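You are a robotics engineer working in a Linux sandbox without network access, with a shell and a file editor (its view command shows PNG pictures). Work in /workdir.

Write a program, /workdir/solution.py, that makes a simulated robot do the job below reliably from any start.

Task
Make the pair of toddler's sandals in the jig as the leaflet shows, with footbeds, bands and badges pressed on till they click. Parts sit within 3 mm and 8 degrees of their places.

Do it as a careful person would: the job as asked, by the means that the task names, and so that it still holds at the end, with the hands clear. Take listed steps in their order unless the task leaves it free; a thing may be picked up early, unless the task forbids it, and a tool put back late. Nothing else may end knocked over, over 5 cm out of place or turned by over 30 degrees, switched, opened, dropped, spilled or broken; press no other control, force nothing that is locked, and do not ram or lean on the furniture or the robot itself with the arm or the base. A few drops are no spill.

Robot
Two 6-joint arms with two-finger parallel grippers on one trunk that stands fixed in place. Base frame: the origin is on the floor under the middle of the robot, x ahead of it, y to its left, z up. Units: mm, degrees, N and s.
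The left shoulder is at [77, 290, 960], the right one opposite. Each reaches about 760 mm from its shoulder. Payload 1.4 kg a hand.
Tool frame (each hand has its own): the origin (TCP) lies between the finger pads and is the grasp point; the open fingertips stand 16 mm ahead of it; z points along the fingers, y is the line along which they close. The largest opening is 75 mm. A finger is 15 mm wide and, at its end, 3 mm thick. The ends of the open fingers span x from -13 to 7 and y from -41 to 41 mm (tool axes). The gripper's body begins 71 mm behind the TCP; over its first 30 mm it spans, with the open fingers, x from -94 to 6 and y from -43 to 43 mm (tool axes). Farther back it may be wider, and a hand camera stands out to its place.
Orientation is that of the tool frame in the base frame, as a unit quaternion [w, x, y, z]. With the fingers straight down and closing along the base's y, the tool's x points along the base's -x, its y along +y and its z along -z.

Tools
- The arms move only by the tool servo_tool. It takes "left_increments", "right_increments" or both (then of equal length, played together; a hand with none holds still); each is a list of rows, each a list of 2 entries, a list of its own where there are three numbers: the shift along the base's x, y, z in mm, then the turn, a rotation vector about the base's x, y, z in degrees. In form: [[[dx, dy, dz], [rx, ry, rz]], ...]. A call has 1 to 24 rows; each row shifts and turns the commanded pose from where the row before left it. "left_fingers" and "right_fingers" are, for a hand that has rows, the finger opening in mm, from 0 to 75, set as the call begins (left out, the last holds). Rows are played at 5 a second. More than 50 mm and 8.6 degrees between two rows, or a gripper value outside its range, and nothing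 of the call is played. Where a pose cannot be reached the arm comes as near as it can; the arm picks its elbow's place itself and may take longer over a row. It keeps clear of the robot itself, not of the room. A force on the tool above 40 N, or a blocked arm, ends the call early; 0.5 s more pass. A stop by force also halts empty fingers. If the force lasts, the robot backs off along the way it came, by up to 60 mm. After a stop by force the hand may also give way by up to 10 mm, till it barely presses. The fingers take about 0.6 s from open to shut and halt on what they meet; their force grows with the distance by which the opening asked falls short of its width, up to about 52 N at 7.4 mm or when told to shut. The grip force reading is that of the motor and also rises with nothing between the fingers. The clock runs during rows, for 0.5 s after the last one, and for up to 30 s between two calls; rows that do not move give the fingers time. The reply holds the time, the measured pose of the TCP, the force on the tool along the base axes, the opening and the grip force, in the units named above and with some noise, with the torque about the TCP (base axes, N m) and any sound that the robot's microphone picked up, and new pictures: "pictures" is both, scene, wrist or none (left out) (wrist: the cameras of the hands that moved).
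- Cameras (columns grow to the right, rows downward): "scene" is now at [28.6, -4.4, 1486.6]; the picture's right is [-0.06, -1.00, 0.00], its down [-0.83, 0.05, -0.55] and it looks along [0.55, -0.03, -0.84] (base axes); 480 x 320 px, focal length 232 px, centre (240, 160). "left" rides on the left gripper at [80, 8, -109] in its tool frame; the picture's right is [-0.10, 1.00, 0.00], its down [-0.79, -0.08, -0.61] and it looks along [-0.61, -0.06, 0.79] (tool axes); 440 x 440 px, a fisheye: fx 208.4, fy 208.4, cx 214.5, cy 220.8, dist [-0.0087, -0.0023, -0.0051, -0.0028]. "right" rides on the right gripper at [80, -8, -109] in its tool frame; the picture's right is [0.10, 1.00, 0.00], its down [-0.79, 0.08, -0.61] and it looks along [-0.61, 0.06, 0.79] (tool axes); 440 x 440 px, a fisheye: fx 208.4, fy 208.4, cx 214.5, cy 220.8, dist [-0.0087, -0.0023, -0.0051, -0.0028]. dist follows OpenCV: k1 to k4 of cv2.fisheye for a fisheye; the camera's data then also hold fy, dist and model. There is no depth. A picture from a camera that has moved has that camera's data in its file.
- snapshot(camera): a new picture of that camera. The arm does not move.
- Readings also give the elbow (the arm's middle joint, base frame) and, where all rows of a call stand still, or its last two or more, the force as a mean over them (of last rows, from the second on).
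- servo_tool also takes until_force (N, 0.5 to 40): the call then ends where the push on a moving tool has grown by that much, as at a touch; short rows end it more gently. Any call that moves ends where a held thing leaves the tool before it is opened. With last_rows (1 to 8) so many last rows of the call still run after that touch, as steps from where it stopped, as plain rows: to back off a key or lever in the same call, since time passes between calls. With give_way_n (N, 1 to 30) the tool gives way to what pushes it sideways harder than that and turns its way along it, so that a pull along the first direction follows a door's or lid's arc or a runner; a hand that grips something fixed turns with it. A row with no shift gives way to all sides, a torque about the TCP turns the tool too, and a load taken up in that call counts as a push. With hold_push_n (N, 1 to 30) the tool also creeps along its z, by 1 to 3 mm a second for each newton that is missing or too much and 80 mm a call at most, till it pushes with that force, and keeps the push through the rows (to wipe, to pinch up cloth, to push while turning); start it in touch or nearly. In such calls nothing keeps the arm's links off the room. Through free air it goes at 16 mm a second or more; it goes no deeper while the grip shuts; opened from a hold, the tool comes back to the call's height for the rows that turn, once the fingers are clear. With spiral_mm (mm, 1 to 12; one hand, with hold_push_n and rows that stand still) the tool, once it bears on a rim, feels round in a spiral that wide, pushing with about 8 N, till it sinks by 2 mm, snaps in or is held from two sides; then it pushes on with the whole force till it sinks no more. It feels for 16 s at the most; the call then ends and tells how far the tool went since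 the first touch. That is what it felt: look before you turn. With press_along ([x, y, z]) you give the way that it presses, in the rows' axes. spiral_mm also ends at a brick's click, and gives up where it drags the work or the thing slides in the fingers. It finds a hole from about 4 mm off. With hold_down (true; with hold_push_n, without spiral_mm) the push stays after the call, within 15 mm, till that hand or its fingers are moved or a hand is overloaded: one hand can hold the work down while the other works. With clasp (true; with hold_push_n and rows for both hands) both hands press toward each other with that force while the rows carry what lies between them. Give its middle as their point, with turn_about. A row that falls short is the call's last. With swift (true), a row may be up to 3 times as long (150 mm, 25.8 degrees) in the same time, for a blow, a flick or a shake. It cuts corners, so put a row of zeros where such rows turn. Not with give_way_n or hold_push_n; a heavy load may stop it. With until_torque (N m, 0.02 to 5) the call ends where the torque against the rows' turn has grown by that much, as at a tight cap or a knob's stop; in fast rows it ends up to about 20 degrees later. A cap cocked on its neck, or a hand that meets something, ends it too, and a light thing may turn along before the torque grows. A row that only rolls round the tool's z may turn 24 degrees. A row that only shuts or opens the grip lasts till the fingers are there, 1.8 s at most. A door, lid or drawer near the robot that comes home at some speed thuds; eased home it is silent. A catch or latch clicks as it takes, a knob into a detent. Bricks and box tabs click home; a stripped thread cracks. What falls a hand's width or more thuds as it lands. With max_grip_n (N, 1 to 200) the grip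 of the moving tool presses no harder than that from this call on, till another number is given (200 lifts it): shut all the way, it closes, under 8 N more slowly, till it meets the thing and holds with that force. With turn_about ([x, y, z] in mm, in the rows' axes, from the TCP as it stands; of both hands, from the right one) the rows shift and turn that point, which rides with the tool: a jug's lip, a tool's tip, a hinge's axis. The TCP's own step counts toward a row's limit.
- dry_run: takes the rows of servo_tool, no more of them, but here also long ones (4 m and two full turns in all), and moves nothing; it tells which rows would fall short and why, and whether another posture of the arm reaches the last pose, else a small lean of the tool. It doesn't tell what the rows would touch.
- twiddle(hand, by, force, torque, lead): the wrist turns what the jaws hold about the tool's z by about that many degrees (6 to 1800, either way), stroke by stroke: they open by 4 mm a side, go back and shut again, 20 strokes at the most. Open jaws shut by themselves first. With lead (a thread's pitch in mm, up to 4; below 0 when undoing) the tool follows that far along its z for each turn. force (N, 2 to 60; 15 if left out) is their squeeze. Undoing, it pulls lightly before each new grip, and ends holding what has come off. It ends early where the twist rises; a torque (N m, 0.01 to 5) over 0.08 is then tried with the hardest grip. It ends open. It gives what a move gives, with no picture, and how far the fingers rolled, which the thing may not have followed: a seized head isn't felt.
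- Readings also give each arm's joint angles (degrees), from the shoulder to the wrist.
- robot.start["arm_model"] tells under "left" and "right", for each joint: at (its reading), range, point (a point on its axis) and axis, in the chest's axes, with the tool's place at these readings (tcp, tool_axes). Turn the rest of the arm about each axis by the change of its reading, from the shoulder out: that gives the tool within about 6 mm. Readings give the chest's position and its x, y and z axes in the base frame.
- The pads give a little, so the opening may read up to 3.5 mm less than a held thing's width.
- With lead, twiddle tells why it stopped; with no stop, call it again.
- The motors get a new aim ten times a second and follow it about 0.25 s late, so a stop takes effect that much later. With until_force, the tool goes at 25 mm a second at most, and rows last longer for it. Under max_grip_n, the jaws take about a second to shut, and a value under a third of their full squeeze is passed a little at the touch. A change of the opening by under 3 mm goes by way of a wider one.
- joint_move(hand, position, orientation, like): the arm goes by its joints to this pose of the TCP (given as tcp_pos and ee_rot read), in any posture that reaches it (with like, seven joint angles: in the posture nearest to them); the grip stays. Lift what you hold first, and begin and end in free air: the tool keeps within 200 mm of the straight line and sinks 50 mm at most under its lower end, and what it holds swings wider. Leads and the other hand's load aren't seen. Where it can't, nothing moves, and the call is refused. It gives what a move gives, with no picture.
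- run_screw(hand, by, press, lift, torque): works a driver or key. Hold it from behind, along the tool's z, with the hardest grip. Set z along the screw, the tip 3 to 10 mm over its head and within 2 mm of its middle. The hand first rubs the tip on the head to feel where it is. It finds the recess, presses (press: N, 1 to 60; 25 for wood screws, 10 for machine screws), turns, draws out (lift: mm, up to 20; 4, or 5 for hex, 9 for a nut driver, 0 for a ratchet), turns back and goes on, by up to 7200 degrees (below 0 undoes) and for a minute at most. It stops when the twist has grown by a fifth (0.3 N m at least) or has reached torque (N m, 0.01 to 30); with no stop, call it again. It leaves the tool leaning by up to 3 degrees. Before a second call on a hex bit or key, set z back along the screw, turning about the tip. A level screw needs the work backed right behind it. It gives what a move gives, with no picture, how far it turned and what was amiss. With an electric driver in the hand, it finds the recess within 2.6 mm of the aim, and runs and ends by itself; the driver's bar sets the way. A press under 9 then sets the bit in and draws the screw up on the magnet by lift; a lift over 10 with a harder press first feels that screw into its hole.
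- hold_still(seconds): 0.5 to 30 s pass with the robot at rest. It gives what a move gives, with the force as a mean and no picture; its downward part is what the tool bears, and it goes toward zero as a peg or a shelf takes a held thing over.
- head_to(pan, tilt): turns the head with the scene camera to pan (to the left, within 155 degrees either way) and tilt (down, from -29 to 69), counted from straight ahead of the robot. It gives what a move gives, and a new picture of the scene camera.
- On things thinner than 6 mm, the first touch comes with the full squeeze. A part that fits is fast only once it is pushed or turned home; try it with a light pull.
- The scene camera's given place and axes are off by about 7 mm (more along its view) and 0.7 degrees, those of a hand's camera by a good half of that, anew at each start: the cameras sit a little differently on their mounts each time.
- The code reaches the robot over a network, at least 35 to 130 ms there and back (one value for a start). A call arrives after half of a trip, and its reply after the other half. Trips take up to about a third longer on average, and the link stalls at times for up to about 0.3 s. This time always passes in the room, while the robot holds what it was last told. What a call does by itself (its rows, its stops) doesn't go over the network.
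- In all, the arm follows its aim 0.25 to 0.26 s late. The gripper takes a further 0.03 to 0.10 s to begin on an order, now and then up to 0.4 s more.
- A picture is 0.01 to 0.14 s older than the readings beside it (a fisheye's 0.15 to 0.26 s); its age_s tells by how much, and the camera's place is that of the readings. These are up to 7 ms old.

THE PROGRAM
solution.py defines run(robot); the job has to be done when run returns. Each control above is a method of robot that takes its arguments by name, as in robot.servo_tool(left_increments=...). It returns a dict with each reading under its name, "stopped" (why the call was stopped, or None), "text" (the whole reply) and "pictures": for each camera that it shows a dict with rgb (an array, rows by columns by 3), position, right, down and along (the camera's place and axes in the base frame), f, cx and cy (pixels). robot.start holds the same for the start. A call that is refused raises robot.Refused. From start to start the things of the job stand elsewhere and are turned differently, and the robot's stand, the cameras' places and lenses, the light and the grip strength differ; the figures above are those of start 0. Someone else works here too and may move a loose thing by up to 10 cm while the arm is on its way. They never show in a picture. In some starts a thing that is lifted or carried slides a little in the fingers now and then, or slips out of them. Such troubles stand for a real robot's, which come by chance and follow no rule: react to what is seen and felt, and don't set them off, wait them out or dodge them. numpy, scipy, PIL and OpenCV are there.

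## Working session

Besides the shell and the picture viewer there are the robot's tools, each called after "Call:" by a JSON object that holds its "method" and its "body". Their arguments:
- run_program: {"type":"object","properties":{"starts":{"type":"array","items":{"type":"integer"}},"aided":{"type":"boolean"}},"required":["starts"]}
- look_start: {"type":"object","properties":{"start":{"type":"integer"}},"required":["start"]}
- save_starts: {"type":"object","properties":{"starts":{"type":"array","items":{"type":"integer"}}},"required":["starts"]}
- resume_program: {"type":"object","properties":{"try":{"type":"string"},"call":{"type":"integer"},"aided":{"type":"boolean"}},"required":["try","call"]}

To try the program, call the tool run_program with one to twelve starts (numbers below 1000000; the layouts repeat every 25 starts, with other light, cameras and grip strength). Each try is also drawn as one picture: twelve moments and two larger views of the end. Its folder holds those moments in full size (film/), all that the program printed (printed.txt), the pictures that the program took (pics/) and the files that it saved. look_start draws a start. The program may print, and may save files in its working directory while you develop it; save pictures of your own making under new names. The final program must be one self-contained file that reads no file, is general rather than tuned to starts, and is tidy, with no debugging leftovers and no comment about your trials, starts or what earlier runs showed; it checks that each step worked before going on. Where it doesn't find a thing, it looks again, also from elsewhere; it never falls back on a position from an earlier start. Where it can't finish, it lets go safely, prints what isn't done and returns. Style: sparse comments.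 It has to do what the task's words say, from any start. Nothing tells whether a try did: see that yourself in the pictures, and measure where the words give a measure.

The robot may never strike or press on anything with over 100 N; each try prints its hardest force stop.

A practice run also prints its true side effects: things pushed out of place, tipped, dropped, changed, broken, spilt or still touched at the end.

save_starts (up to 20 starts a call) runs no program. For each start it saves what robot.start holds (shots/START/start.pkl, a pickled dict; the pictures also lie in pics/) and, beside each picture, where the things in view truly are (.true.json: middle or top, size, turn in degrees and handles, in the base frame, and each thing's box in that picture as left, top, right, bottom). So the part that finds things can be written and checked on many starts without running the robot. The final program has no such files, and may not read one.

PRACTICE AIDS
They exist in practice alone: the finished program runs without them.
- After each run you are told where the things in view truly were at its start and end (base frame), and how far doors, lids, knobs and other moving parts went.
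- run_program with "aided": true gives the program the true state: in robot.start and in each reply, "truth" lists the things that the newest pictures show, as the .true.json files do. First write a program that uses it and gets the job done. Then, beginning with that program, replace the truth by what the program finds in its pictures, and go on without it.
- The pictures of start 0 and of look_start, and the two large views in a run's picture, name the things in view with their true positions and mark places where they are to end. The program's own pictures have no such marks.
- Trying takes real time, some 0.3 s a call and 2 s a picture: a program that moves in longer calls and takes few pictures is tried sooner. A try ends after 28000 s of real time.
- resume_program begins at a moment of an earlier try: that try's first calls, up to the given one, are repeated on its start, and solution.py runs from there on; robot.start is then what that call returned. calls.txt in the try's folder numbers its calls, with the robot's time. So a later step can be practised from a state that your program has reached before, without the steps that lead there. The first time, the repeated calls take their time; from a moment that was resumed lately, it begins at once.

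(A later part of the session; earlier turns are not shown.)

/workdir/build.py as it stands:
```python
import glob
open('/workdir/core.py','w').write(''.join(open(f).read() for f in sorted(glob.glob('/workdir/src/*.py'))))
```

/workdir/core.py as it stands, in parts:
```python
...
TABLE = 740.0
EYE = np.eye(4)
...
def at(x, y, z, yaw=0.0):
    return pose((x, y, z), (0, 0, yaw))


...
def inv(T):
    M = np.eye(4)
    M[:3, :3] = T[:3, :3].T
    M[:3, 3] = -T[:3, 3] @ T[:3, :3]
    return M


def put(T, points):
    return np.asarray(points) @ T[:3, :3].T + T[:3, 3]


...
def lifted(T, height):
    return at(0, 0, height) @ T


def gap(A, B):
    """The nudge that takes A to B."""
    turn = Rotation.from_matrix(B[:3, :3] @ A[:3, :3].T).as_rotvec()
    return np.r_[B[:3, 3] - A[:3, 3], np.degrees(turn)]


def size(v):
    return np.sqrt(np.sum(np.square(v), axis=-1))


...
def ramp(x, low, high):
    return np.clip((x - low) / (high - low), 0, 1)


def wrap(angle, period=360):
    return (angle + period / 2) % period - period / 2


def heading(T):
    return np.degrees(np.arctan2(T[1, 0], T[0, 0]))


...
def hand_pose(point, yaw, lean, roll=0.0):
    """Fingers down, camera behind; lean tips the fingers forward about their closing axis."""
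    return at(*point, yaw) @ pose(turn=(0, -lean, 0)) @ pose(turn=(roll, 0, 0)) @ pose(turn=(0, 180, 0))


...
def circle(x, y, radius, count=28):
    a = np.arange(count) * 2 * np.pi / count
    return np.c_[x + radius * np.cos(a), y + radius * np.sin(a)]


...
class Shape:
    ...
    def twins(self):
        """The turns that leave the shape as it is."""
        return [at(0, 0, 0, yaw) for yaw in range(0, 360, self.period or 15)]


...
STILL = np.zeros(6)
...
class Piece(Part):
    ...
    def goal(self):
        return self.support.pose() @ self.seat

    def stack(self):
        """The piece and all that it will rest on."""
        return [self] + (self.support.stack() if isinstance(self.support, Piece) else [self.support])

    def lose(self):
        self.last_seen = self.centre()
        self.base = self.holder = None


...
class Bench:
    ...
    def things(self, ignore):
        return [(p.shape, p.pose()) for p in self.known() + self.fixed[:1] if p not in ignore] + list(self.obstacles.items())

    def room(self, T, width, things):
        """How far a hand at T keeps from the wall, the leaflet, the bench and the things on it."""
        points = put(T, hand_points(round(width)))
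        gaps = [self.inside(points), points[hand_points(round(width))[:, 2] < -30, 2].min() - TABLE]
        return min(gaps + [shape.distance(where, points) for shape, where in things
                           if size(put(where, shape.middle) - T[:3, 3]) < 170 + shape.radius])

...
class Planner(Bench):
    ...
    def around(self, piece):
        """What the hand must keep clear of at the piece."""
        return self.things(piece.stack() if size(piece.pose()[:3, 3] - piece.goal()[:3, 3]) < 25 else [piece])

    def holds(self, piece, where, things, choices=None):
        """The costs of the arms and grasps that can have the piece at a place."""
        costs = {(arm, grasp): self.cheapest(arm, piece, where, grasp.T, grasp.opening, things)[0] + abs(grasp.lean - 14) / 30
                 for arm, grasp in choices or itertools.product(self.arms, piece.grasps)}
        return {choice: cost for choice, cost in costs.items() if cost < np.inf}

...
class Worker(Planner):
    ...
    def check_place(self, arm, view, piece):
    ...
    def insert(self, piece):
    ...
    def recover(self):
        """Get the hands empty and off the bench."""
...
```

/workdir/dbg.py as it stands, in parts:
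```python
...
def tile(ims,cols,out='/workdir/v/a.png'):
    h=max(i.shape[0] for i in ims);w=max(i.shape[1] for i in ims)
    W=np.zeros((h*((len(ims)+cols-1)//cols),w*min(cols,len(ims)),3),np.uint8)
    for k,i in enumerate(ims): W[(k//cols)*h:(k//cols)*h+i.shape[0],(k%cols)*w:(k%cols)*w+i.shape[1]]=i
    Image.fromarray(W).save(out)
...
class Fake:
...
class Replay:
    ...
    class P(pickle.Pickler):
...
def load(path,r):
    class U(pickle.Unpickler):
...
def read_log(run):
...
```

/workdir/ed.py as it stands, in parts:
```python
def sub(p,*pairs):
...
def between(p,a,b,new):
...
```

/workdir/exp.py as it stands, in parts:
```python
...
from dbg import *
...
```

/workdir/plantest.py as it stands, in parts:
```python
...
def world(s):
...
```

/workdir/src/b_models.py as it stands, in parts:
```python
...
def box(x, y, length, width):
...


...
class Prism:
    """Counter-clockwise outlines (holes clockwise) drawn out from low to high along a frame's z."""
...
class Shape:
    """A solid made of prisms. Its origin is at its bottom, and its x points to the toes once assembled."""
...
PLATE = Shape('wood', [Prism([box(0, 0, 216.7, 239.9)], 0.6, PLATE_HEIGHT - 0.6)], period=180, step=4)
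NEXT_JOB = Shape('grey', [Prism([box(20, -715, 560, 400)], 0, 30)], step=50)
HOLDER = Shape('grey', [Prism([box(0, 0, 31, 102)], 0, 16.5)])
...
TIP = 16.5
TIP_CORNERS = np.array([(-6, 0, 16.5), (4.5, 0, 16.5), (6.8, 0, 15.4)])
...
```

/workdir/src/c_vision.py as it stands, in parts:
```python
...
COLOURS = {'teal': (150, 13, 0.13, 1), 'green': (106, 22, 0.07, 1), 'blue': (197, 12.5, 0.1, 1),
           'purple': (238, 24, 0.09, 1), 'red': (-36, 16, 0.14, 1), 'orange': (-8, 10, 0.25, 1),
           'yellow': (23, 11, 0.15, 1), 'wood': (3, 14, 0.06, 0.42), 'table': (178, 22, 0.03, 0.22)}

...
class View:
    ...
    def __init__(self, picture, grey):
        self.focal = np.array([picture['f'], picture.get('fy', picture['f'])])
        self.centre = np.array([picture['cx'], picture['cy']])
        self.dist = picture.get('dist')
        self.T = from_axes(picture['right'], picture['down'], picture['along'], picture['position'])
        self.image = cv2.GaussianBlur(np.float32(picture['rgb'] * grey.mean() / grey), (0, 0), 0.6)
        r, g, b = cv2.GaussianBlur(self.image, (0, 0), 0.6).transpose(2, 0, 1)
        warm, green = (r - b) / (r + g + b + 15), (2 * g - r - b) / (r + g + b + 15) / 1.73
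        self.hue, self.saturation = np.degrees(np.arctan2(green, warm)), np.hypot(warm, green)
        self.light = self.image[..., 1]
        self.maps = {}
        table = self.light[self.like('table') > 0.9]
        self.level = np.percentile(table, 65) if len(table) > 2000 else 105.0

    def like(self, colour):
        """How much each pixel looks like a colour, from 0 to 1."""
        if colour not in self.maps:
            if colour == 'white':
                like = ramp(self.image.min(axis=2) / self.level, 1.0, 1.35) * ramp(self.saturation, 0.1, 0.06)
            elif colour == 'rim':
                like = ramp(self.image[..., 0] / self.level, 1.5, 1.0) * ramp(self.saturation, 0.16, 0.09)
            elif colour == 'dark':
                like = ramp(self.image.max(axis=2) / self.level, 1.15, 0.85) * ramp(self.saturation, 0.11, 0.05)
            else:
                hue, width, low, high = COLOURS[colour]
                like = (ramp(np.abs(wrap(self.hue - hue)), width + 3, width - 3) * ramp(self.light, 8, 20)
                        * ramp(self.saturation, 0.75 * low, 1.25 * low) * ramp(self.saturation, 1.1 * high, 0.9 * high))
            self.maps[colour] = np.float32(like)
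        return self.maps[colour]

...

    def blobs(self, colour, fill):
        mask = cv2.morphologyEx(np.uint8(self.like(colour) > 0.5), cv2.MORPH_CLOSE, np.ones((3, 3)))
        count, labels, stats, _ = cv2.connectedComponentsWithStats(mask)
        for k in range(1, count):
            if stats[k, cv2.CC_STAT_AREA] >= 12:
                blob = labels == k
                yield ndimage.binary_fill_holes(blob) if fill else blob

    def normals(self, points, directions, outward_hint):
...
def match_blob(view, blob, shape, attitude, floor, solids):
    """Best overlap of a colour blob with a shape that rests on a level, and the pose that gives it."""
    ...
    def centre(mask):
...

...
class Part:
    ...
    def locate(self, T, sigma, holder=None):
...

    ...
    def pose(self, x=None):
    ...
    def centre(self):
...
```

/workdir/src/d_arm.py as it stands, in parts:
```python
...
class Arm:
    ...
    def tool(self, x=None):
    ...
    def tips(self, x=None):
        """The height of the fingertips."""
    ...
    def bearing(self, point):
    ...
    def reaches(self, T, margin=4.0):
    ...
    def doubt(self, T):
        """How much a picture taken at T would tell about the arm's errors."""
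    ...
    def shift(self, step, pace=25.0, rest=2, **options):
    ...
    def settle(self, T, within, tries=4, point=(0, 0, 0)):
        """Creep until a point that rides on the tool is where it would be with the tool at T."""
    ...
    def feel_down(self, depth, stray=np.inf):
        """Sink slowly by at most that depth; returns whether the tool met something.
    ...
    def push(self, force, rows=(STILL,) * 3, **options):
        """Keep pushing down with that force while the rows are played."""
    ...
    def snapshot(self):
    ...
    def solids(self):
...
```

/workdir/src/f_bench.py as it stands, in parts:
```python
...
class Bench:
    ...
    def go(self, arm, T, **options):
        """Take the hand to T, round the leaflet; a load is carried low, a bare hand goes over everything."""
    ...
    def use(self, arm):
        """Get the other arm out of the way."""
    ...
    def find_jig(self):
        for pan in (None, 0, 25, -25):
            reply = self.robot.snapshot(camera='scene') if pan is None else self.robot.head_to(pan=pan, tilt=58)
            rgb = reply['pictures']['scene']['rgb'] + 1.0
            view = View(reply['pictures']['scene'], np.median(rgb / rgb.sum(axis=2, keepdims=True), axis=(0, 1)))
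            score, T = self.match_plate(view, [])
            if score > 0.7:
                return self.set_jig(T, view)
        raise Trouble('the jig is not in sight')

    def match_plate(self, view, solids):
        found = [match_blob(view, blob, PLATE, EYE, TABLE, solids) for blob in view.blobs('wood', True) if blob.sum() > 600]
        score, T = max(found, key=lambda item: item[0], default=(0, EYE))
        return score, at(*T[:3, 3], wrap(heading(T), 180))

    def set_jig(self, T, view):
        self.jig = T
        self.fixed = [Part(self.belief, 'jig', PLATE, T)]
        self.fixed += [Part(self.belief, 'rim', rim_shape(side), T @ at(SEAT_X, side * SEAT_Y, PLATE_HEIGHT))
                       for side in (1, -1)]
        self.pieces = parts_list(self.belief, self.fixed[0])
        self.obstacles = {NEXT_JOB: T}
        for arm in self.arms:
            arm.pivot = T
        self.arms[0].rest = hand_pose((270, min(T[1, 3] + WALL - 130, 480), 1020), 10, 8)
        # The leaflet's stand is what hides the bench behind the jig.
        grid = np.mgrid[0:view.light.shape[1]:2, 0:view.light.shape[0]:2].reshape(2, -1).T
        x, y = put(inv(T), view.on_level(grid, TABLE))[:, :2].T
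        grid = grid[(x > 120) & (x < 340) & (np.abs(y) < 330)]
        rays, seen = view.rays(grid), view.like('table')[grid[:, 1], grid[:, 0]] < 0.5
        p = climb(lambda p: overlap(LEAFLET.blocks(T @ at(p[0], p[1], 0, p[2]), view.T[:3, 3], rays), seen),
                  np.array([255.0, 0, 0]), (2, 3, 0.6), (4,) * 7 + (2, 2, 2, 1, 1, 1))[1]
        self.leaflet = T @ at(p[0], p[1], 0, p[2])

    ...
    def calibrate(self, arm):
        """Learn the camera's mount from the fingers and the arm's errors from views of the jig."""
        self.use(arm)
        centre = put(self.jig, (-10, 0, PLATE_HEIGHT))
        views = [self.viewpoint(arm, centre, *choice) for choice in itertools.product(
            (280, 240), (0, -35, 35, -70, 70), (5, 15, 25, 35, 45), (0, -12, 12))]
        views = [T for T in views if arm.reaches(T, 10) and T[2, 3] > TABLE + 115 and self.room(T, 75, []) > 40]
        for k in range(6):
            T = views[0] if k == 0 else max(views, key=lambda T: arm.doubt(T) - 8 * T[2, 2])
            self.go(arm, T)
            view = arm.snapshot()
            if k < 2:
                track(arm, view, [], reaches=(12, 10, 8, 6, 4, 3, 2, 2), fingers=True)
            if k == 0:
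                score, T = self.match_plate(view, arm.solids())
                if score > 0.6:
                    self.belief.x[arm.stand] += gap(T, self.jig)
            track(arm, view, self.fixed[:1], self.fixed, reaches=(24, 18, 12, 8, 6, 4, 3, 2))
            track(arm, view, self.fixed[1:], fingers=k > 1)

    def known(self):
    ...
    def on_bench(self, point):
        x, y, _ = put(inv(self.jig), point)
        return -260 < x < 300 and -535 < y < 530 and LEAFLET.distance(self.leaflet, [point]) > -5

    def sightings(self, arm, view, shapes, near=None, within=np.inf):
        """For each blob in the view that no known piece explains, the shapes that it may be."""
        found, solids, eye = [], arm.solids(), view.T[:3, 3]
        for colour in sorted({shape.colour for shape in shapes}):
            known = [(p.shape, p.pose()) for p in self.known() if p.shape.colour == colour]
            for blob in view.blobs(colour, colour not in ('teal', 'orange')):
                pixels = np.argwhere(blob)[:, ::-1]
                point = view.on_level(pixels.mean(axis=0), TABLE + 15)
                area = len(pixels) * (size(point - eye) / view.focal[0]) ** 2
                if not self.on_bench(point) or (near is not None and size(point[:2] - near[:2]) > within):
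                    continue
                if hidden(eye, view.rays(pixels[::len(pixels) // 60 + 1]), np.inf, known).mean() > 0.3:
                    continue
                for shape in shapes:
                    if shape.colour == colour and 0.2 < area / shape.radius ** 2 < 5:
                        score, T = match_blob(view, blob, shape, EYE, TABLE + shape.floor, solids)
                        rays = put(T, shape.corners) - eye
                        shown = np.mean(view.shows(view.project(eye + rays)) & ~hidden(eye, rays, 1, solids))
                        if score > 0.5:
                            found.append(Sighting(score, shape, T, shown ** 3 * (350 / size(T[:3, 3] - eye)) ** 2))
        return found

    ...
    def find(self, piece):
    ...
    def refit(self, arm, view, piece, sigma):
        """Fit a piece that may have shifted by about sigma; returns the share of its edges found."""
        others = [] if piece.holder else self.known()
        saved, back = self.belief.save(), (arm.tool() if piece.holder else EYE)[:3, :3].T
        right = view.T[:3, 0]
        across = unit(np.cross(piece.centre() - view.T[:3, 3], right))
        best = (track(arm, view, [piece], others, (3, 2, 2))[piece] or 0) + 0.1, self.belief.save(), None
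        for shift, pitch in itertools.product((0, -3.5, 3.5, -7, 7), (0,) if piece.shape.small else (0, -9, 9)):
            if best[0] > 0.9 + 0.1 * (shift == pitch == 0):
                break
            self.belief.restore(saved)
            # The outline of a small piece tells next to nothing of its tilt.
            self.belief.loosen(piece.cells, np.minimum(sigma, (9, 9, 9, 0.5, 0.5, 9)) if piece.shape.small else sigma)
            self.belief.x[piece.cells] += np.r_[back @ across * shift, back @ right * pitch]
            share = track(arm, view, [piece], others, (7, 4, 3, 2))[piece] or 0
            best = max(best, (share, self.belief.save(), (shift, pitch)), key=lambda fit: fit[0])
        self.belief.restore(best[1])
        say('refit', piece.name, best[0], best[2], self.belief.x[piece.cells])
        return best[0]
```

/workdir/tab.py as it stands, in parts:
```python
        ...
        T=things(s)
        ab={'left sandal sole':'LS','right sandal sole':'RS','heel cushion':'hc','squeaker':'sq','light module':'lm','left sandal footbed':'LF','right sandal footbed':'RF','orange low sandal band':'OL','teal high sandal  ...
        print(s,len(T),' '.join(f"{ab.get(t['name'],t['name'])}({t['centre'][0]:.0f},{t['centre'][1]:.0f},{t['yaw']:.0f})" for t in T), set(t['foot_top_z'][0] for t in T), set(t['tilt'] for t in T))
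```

View /workdir/v/a.png

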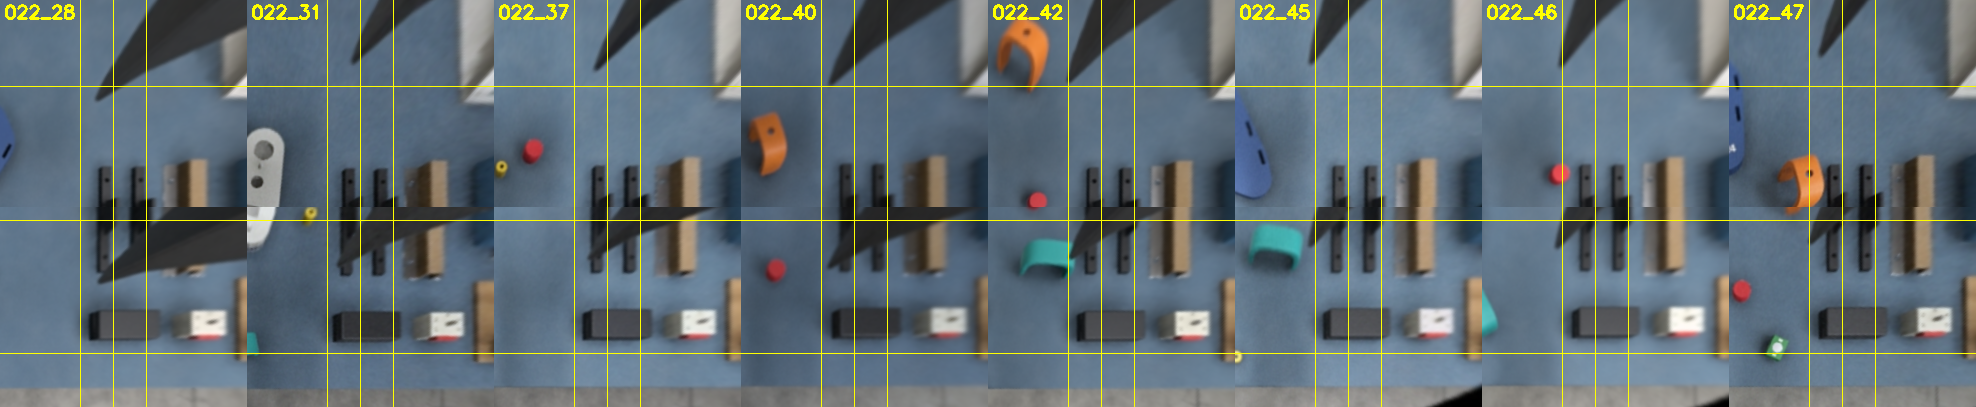

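```bash
cd /workdir && cat plantest.py; cut -c1-230 v/plan.txt; grep -v -E "^(watch|refit|survey|apart|   #.*force$|resight)" runs/022_start50/out.txt | cut -c1-200
```

```text
import sys; sys.path.insert(0,'/workdir')
from dbg import *
from tab import things
def world(s):
    st=pickle.load(open(f'/workdir/shots/{s}/start.pkl','rb'));W=Worker(Fake(st));T=things(s)
    b=[t['centre'] for t in T if 'star' in t['name']][0];J=at(b[0]+176,b[1]+30.6,740)
    v=st['pictures']['scene'];rgb=v['rgb']+1.0
    W.set_jig(J,View(v,np.median(rgb/rgb.sum(axis=2,keepdims=True),axis=(0,1))))
    W.obstacles[HOLDER]=J@at(-176,0,0);used=set()
    for p in W.pieces:
        key=p.name.split()[-1]
        C=[t for t in T if key in t['name'] and (key!='band' or p.shape.colour in t['name'] and p.name.split()[1] in t['name']) and (key not in('sole','footbed') or p.name.split()[0] in t['name']) and (key!='badge' or p.name.split()[1] in t['name']) and id(t) not in used]
        if key=='module':C=[t for t in C if 'light' in t['name']]
        if not C:continue
        t=max(C,key=lambda t:p.side*t['centre'][1]);used.add(id(t))
        W.sight(p,at(*t['centre'][:2],740+p.shape.floor,t['yaw']+90)@pose(-p.shape.middle*(1,1,0)))
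    return W
if __name__=='__main__':
  for s in map(int,sys.argv[1:]):
    W=world(s);t0=time.time();out=[];worst=0
    for p in W.pieces:
        if p.base is not None:
          seq=[]
          for k in range(5):
            t=time.time()
            try:
              plan=W.plan(p)
              if not plan:
                arm,G,way,end=W.plan_drag(p);seq.append(f'drag{arm.name[0]}({size(way):.0f},lean{np.degrees(np.arccos(-G[2,2])):.0f})');W.sight(p,end)
              elif plan[2] is not None:seq.append(f'stage{plan[0].name[0]}{plan[1].lean}/{plan[1].width:.0f}({plan[2][0,3]:.0f},{plan[2][1,3]:.0f},{heading(plan[2]):.0f})');W.sight(p,plan[2])
              else:
                if seq or plan[1].lean>40:seq.append(f'{plan[0].name[0]}{plan[1].lean}')
                break
            except Trouble as e:seq.append('FAIL');break
            finally:worst=max(worst,time.time()-t)
          if seq:out.append(p.name+': '+' '.join(seq))
        p.locate(p.goal(),SEATED);p.done=True
    print(s,f'{time.time()-t0:.0f}s worst {worst:.0f}s',' | '.join(out),flush=True)
0 5s worst 1s left sole: dragl(80,lean8) l34 | left light module: l45 | left footbed: dragl(130,lean62) l34 | left low band: l45 | left star badge: r45
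1 10s worst 4s left sole: stagel12/64(351,670,140) l12 | left light module: dragl(130,lean62) l34 | right high band: dragr(130,lean62) stager12/60(381,70,0) l12
2 8s worst 2s right sole: dragr(130,lean35) stager12/64(380,-207,100) r12 | right footbed: stager12/64(421,-220,100) r12
5 11s worst 5s left sole: dragl(130,lean46) stagel28/64(431,300,100) l12 | left footbed: stagel20/64(461,330,-80) l20
7 18s worst 5s left sole: dragl(40,lean8) stagel12/64(521,260,80) l12 | right sole: stager12/64(461,-340,100) r12 | left footbed: stagel12/64(401,140,60) l12 | left low band: FAIL | left high band: stagel-14/28(371,80,0) l12 | rig
8 8s worst 2s left heel cushion: FAIL | right footbed: stager20/64(521,-320,80) r12 | right low band: stager45/28(461,-260,60) r20 | left high band: stagel55/28(431,190,120) l28
9 8s worst 2s right sole: stager12/64(391,-340,80) r12 | left footbed: dragl(130,lean22) l12
10 6s worst 1s left sole: stagel12/64(451,270,80) l12 | right footbed: dragr(130,lean46) r12
11 23s worst 5s left sole: dragl(90,lean22) dragl(60,lean8) dragl(20,lean8) FAIL | right sole: stager12/64(371,-210,100) r12 | right light module: r45 | right high band: stager55/28(431,-210,60) r20
12 7s worst 4s right sole: stager12/64(351,-470,-120) r12
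13 8s worst 2s left sole: dragl(130,lean22) stagel12/64(381,160,60) l12 | left high band: stagel4/60(411,130,160) l20
14 17s worst 5s left sole: stagel20/64(451,110,-120) l12 | right sole: stager12/64(301,-520,40) r12 | left squeaker: FAIL | left low band: stagel12/69(391,80,140) l20 | left high band: stagel4/60(391,80,140) l12
15 4s worst 1s left high band: stagel12/28(321,40,80) r20
16 5s worst 1s left sole: dragl(130,lean8) l12
17 12s worst 4s left sole: stagel20/64(271,-150,80) r12 | right sole: stager12/64(301,-210,-80) l20
18 11s worst 4s left sole: stagel12/64(451,110,40) r20 | right sole: dragr(130,lean22) r12 | left heel cushion: l45 | right footbed: stager40/64(421,-430,-120) r12
19 6s worst 1s left low band: FAIL
20 6s worst 1s right footbed: stager28/64(471,-250,100) r12
21 9s worst 5s right sole: stager12/64(381,-160,-60) l20
22 5s worst 1s right sole: stager28/64(521,-240,100) r12
23 5s worst 1s left footbed: stagel20/64(441,220,-100) l12
24 6s worst 1s right sole: dragr(130,lean22) stager12/64(481,-320,80) r20 | left light module: stagel12/30(451,310,0) l45 | left low band: l45 | left high band: stagel34/28(451,280,40) l34 | right high band: dragr(130,lean55) r34 
began 21:37:20 /workdir/runs/022_start50
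STROKE left footbed (28, -31, 14) 50 90 0 (-40, 0) 4 reach True 31.91519024909894
confirm left footbed 0.9 [767.68 322.58 746.97]
  before [([772.0, 322.0, 747.0], 175.0, 0)]
  tips 753.9567758777955 [3.3 0.  0.4]
  after tips 753.2880330691305 [ 4.3 -0.1  2.5]
  after [([740.0, 325.0, 747.0], 177.0, 0)]
STROKE left footbed (28, -31, 14) 45 -90 0 (-40, 0) 4 reach True 39.10229073212247
confirm left footbed 0.93 [735.78 321.91 746.99]
  before [([740.0, 325.0, 747.0], 177.0, 0)]
  tips 753.2462864062911 [1.4 0.1 0.4]
  after tips 752.4162921338358 [4.4 0.2 2.8]
  after [([709.0, 322.0, 747.0], 176.0, 0)]
STROKE left sole (-62, 0, 18) 25 0 0 (-60, 0) 0 reach True 66.33722873914564
confirm left sole 1.0 [566.44 177.62 749.05]
  before [([569.0, 181.0, 752.0], 168.0, 0)]
  tips 753.5343534030054 [ 0.2 -0.1  1.7]
  after tips 753.3726191938503 [ 4.  -0.1  0.2]
  after [([533.0, 183.0, 752.0], -174.0, 0)]
STROKE right footbed (85, 10, 10) 45 90 0 (-50, 0) 0 reach True 35.10229073212247
confirm right footbed 1.0 [ 637.21 -366.94  747.  ]
  before [([639.0, -360.0, 747.0], -117.0, 0)]
  tips 750.7904449950692 [-4.5  2.   2.3]
  after tips 751.8563952841437 [ 3.6 -0.3 -0.6]
  after [([592.0, -357.0, 747.0], -116.0, 0)]
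STROKE left light module (17, 0, 11) 45 90 0 (-40, 0) 0 reach True 35.802290732122515
confirm left light module 0.91 [491.44 349.89 747.71]
  before [([494.0, 354.0, 748.0], 108.0, 0), ([494.0, -264.0, 748.0], -105.0, 0)]
  tips 757.8664322679411 [-0.6 -0.5 -0.6]
  after tips 758.4204718922467 [ 2.  -1.  -1.9]
  after [([466.0, 354.0, 748.0], 104.0, 0), ([494.0, -264.0, 748.0], -105.0, 0)]
ended 21:40:53 cpu 24.980822497
```

```bash
cd /workdir && cat > t29.py <<'E'
from plantest import *
def draw(W,hi=None,t=''):
    k=.5;im=np.full((int(800*k),int(1300*k),3),255,np.uint8);y0=W.jig[1,3]+600
    f=lambda P:np.int32(np.c_[(y0-P[:,1])*k,(850-P[:,0])*k])
    C={'orange':(255,120,0),'wood':(190,150,90),'yellow':(200,200,0),'red':(255,0,60),'teal':(0,180,170),'green':(0,200,0),'blue':(0,60,255),'purple':(170,0,255),'white':(190,190,190),'grey':(90,90,90)}
    for sh,T in [(LEAFLET,W.leaflet)]+W.things([])[::-1]:
        cv2.fillConvexPoly(im,cv2.convexHull(f(put(T,sh.corners))),C[sh.colour])
    cv2.polylines(im,[f(put(W.jig,np.c_[box(25,-100,550,1240),np.zeros(4)]))],True,(0,0,0))
    for s in(1,-1):
        c=tuple(map(int,f(np.array([[60,300*s]]))[0]))
        for r in(70,482,682):cv2.circle(im,c,int(r*k),(200,200,255),1)
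    if hi is not None:cv2.circle(im,tuple(map(int,f(hi.centre()[None])[0])),12,(255,0,0),1)
    cv2.putText(im,t,(4,18),0,.5,(0,0,0));return im
if __name__=='__main__':
  ims=[]
  for a in sys.argv[1:]:
    s,name=a.split(':');W=world(int(s));name=name.replace('_',' ')
    for p in W.pieces:
        if p.name==name:break
        p.locate(p.goal(),SEATED);p.done=True
    ims.append(draw(W,p,a));th=W.around(p);out=[]
    for arm in W.arms:
        best={}
        for g in p.grasps:
            for tw in p.shape.twins():
                T=p.pose()@tw@g.T
                if arm.reaches(T,5) and arm.reaches(lifted(T,55),5):
                    r=W.room(T,g.opening,th);best[g.width]=max(best.get(g.width,(-99,)),(round(float(r),1),g.lean,round(float(W.room(T,g.opening,[])),1)))
        out.append((arm.name,best))
    print(a,p.centre(),round(heading(p.pose())),out,'gives',len(W.holds(p,p.goal(),W.things(p.stack()))))
  tile(ims,3)
E
python3 t29.py 0:left_sole 0:left_footbed 1:left_light_module 1:right_high_band 2:right_sole 5:left_sole 7:left_sole 7:left_low_band 7:right_high_band 8:left_heel_cushion 9:left_footbed 10:right_footbed 11:left_sole 13:left_sole 14:left_squeaker 16:left_sole 18:right_sole 19:left_low_band 24:right_sole 24:right_high_band
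```

```text
0:left_sole [569. 181. 749.] -102 [('left', {}), ('right', {})] gives 9
0:left_footbed [772. 322. 747.] -95 [('left', {}), ('right', {})] gives 11
1:left_light_module [679. 683. 748.] -150 [('left', {}), ('right', {})] gives 19
1:right_high_band [650. -54. 769.] 34 [('left', {28: (-45.3, 55, -45.3)}), ('right', {60: (-26.2, 55, -26.2)})] gives 21
2:right_sole [ 502. -167.  749.] 154 [('left', {64.5: (-32.2, 55, -32.2)}), ('right', {64.5: (-32.2, 55, -32.2)})] gives 17
5:left_sole [735. 394. 749.] 178 [('left', {64.5: (-0.7, 55, -0.7)}), ('right', {})] gives 11
7:left_sole [206. 135. 749.] 98 [('left', {}), ('right', {})] gives 19
7:left_low_band [537. -57. 763.] 173 [('left', {69: (-34.3, 55, -34.3), 28: (-64.6, 55, -64.6)}), ('right', {69: (-34.3, 55, -34.3), 28: (-36.3, 55, -36.3)})] gives 36
7:right_high_band [ 202. -267.  769.] 31 [('left', {}), ('right', {})] gives 32
8:left_heel_cushion [679.  67. 748.] -132 [('left', {26: (-8.6, 55, -8.6)}), ('right', {})] gives 20
9:left_footbed [620. 258. 747.] -88 [('left', {}), ('right', {})] gives 19
10:right_footbed [ 672. -364.  747.] 79 [('left', {}), ('right', {})] gives 18
11:left_sole [577. 197. 749.] 178 [('left', {64.5: (30.5, 20, 58.9)}), ('right', {})] gives 11
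13:left_sole [571. 123. 749.] 174 [('left', {64.5: (-5.4, 55, -5.4)}), ('right', {})] gives 14
14:left_squeaker [600. 164. 748.] 106 [('left', {16: (-28.7, 55, -28.7)}), ('right', {})] gives 22
16:left_sole [231.  72. 749.] -91 [('left', {}), ('right', {})] gives 17
18:right_sole [ 481. -310.  749.] -178 [('left', {}), ('right', {64.5: (-8.4, 55, -8.4)})] gives 13
19:left_low_band [632. 184. 763.] -10 [('left', {69: (-26.6, 55, -26.6)}), ('right', {})] gives 23
24:right_sole [ 621. -214.  749.] -168 [('left', {}), ('right', {64.5: (0.2, 40, 36.5)})] gives 6
24:right_high_band [ 736. -431.  769.] 46 [('left', {}), ('right', {})] gives 6
```

View /workdir/v/a.png

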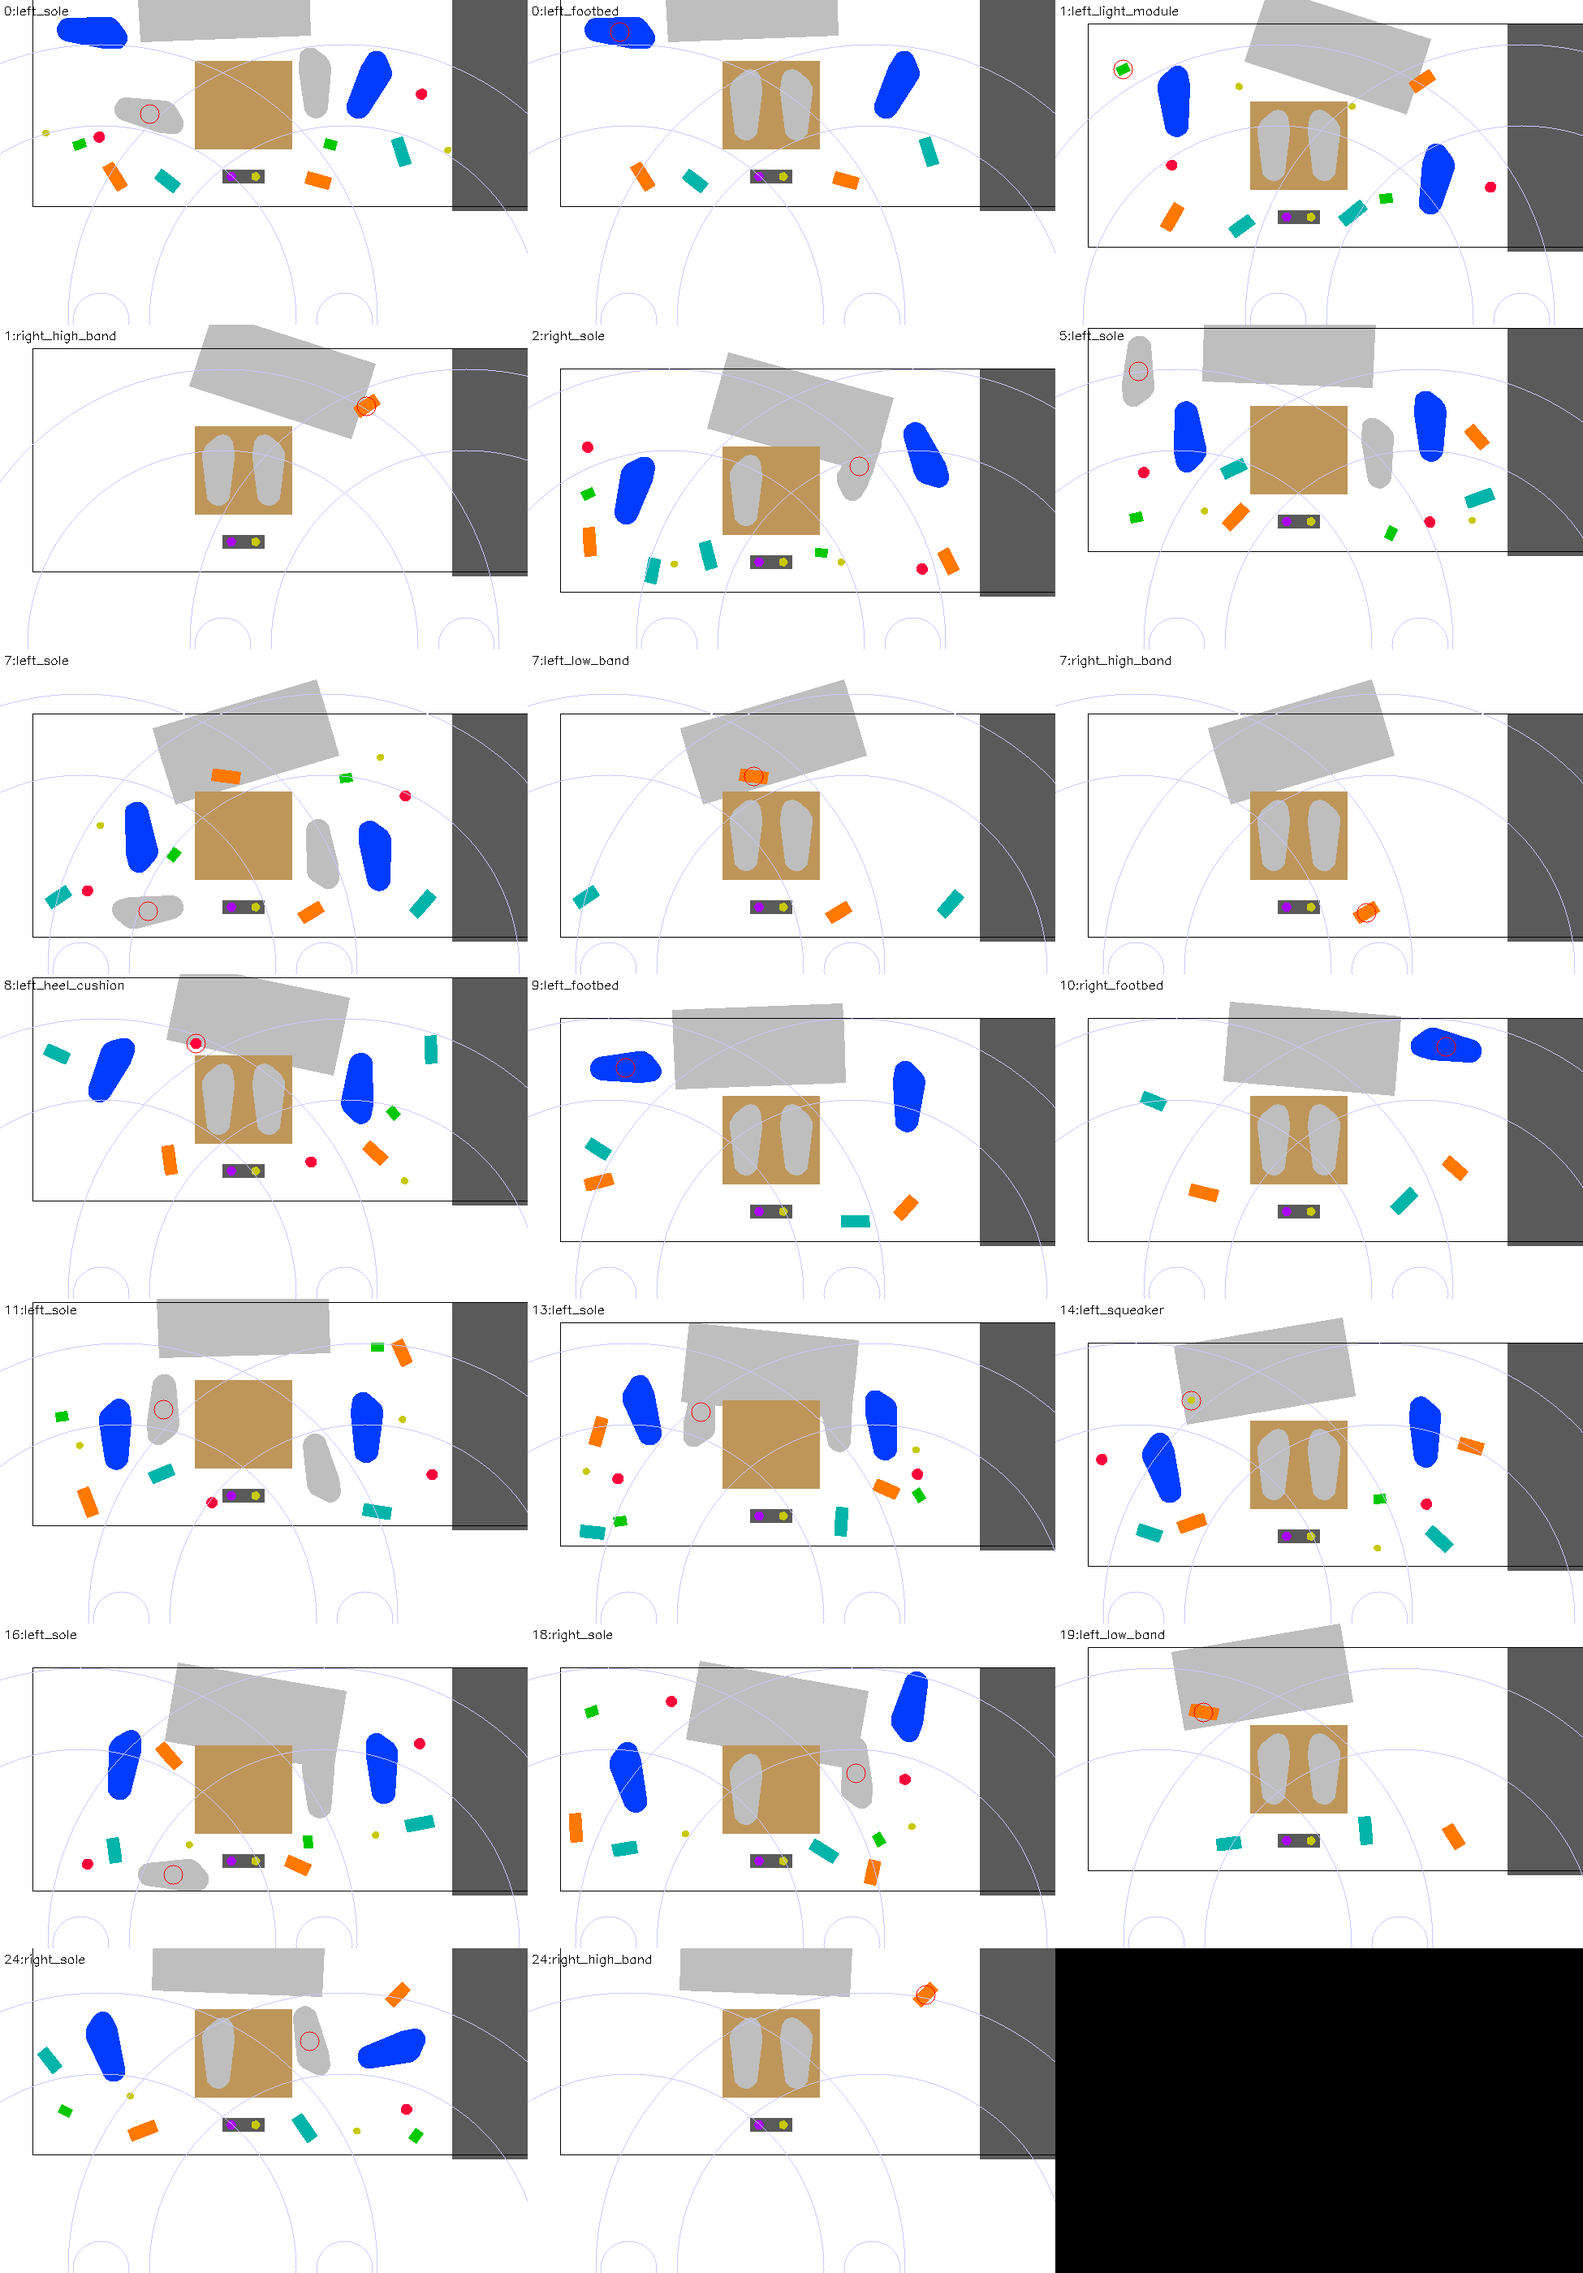

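```bash
cd /workdir && cat ed.py && cat > t30.py <<'E'
from dbg import *
ims=[]
for run in ('022_28','022_31','022_37','022_40','022_42','022_45','022_46','022_47'):
    L,base=read_log(run);cks=sorted(glob.glob(read_log.dir+'/ck_*'))
    W=load(cks[0],Fake(L[0][2]));M=inv(W.jig)@W.leaflet
    tr=[(t['centre'],t['yaw'],t.get('size')) for l in L for t in l[2].get('truth',[]) if t['name']=='leaflet']
    b=[t['centre'] for t in L[0][2]['truth'] if 'star' in t['name']][0]
    print(run,M[:3,3],round(heading(M),1),[(np.array(c[:2])-(b[0]+176,b[1]+30.6),y+90,s) for c,y,s in tr[:1]],len(tr))
print(L[0][2]['truth'][0])
E
python3 t30.py
```

```text
def sub(p,*pairs):
    p='/workdir/src/'+p;s=open(p).read()
    for a,b in zip(pairs[::2],pairs[1::2]):
        assert a in s,(p,a);s=s.replace(a,b)
    open(p,'w').write(s)
def between(p,a,b,new):
    p='/workdir/src/'+p;s=open(p).read();i=s.index(a);j=s.index(b,i) if b else len(s)
    open(p,'w').write(s[:i]+new+s[j:])
022_28 [291. -21.   0.] 1.2 [(array([287. , -20.6]), 0.0, [420.0, 193.0, 265.0])] 166
022_31 [ 287. -111.    0.] -2.4 [(array([ 283. , -127.6]), -2.0, [420.0, 193.0, 265.0])] 115
022_37 [265.  15.   0.] 0.0 [(array([264. ,  18.4]), 1.0, [420.0, 193.0, 265.0])] 134
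022_40 [289.  45.   0.] -0.6 [(array([287. ,  46.4]), -1.0, [420.0, 193.0, 265.0])] 142
022_42 [261. -24.   0.] 3.0 [(array([260. , -26.6]), 3.0, [420.0, 193.0, 265.0])] 160
022_45 [237.  90.   0.] -2.4 [(array([234. ,  98.4]), 0.0, [420.0, 193.0, 265.0])] 105
022_46 [267.  45.   0.] -2.4 [(array([266. ,  40.4]), -3.0, [420.0, 193.0, 265.0])] 7
022_47 [271.  21.   0.] 4.8 [(array([271. ,  21.4]), 1.0, [420.0, 193.0, 265.0])] 243
{'name': 'left sandal sole', 'centre': [577.0, 198.0, 752.0], 'size': [78.0, 173.0, 25.0], 'yaw': -95.0, 'tilt': 0, 'foot_top_z': [740.0, 765.0]}
```

```bash
cd /workdir
python3 - <<'E'
from ed import *
sub('c_vision.py',"'wood': (3, 14, 0.06, 0.42)","'wood': (3, 14, 0.09, 0.42)",
"""        self.light = self.image[..., 1]
""","""        self.light = self.image[..., 1]
        self.glare = ramp(cv2.GaussianBlur(np.float32(picture['rgb'][..., 0]), (0, 0), 0.8), 235, 253)
""",
"""                hue, width, low, high = COLOURS[colour]
""","""                hue, width, low, high = COLOURS[colour]
                # Where the red channel clips, a colour is paler and more yellow.
                hue, low = hue + 7 * self.glare, low * (1 - 0.32 * self.glare)
""",
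"""    def blobs(self, colour, fill):
""","""    def blobs(self, colour):
""",
"""                blob = labels == k
                yield ndimage.binary_fill_holes(blob) if fill else blob
""","""                blob = np.uint8(labels == k)
                if colour in ('green', 'red'):
                    cv2.fillConvexPoly(blob, cv2.convexHull(cv2.findNonZero(blob)), 1)
                yield blob > 0 if colour in ('teal', 'orange') else ndimage.binary_fill_holes(blob)
""")
sub('b_models.py',"NEXT_JOB = Shape('grey', [Prism([box(20, -715, 560, 400)], 0, 30)], step=50)",
"NEXT_JOB = Shape('grey', [Prism([[(-190, -512), (-190, -900), (330, -900), (330, -680), (88, -524)]], 0, 30)], step=50)")
sub('f_bench.py',"view.blobs(colour, colour not in ('teal', 'orange'))","view.blobs(colour)",
"score, T = self.match_plate(view, [])","score, T = self.match_plate(view, [], at(490, 0, TABLE), 450)",
"score, T = self.match_plate(view, arm.solids())","score, T = self.match_plate(view, arm.solids(), self.jig, 90)",
"-535 < y < 530","-610 < y < 530",
"others = [] if piece.holder else self.known()\n        saved","others = [p for p in self.known() if p.done or not piece.holder]\n        saved")
between('f_bench.py',"    def match_plate(","    def set_jig","""    def match_plate(self, view, solids, near, within):
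        found = [match_blob(view, blob, PLATE, EYE, TABLE, solids) for blob in view.blobs('wood') if blob.sum() > 600]
        found = [(score, at(*T[:3, 3], wrap(heading(T), 180))) for score, T in found]
        return max((item for item in found if size(gap(near, item[1]) * (1, 1, 0, 0, 0, within / 20)) < within),
                   key=lambda item: item[0], default=(0, EYE))

""")
sub('f_bench.py',"""        views = [T for T in views if arm.reaches(T, 10) and T[2, 3] > TABLE + 115 and self.room(T, 75, []) > 40]
        for k in range(6):
            T = views[0] if k == 0 else max(views, key=lambda T: arm.doubt(T) - 8 * T[2, 2])
            self.go(arm, T)
""","""        views = [T for T in views if T[2, 3] > TABLE + 115 and self.room(T, 75, []) > 40]
        for k in range(6):
            ranked = sorted(views, key=lambda T: 8 * T[2, 2] - arm.doubt(T)) if k else views
            self.go(arm, next(T for T in ranked if arm.reaches(T, 10)))
""")
E
python3 build.py && cat > solution.py <<'E'
import sys; sys.path.insert(0,'/workdir')
from exp import *
def truth(r,arm,name):
    o=r.snapshot(camera=arm.name);return [(t['centre'],t['yaw'],t['tilt']) for t in o['truth'] if t['name']==name and t['centre'][1]*arm.side>0]
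def stroke(W,r,p,name,local,lean,spin,width,way,force,depth=0,world=False):
    try:
        if p.base is None:W.find(p)
        arm=W.arms[p.side<0];b=arm.bearing(p.centre());R=at(0,0,0,b)
        point=put(R,local)+p.pose()[:3,3] if world else put(p.pose(),local)
        T=hand_pose(point,b,lean)@pose((0,0,-TIP),(0,0,spin));T=lifted(T,point[2]-put(T,TIP_CORNERS)[:,2].min());G=inv(p.pose())@T
        print('STROKE',p.name,local,lean,spin,width,way,force,'reach',arm.reaches(T),W.room(T,width,[]))
        W.use(arm);W.go(arm,lifted(T,30),width=width);W.check_place(arm,arm.snapshot(),p);print('  before',truth(r,arm,name))
        arm.settle(lifted(p.pose()@G,5 if force else 14),1.0);arm.feel_down(5+(depth or 12));print('  tips',arm.tips(),arm.force)
        way=put(R,np.r_[way,0.]);n=int(size(way)/6);t0=arm.tool()
        if force:arm.push(force,[STILL]*3+[np.r_[way/n,0,0,0]]*n)
        else:arm.shift(way,pace=8)
        print('  after tips',arm.tips(),arm.force,gap(t0,arm.tool())[:3]);arm.shift((0,0,35));print('  after',truth(r,arm,name))
        p.lose()
    except Trouble as e:print(e);W.recover()
@harness
def run(W,r):
    s=int(os.getcwd().split('start')[1]);P={p.name:p for p in W.pieces}
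    if s==75:
        p=P['right footbed'];n='right sandal footbed'
        for lean,spin,width,f,way in((20,0,0,2,(-25,0)),(20,0,0,6,(-25,0)),(20,0,20,6,(-25,0)),(45,90,0,5,(-25,0)),(45,0,0,5,(25,0)),(45,0,0,5,(-25,0)),(55,90,0,3,(-25,0))):
            stroke(W,r,p,n,(5,0,14),lean,spin,width,way,f)
        stroke(W,r,P['left light module'],'light module',(0,0,16),55,90,0,(-30,0),3)
        stroke(W,r,P['left light module'],'light module',(0,0,16),20,0,0,(30,0),3)
        stroke(W,r,P['right heel cushion'],'heel cushion',(0,0,16),55,90,0,(-30,0),3)
        stroke(W,r,P['left squeaker'],'squeaker',(0,0,16),55,90,0,(-30,0),3)
    else:
        for lean,spin,z,d in((55,90,9,23),(62,-90,10,23),(45,0,8,22)):
            stroke(W,r,P['right heel cushion'],'heel cushion',(d+5,0,z),lean,spin,0,(-50,0),0,9,True)
            stroke(W,r,P['left squeaker'],'squeaker',(d,0,z),lean,spin,0,(-45,0),0,9,True)
        stroke(W,r,P['left light module'],'light module',(30,0,9),60,90,0,(-60,0),0,9,True)
        stroke(W,r,P['right sole'],'right sandal sole',(-62,0,18),50,90,0,(-70,0),3)
        stroke(W,r,P['right sole'],'right sandal sole',(30,0,18),40,0,0,(-50,0),3)
        stroke(W,r,P['left footbed'],'left sandal footbed',(28,-31,14),50,90,0,(-80,0),3)
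        stroke(W,r,P['right footbed'],'right sandal footbed',(-16,26.5,14),40,0,0,(-50,0),3)
E
```

```text
(no output)
```

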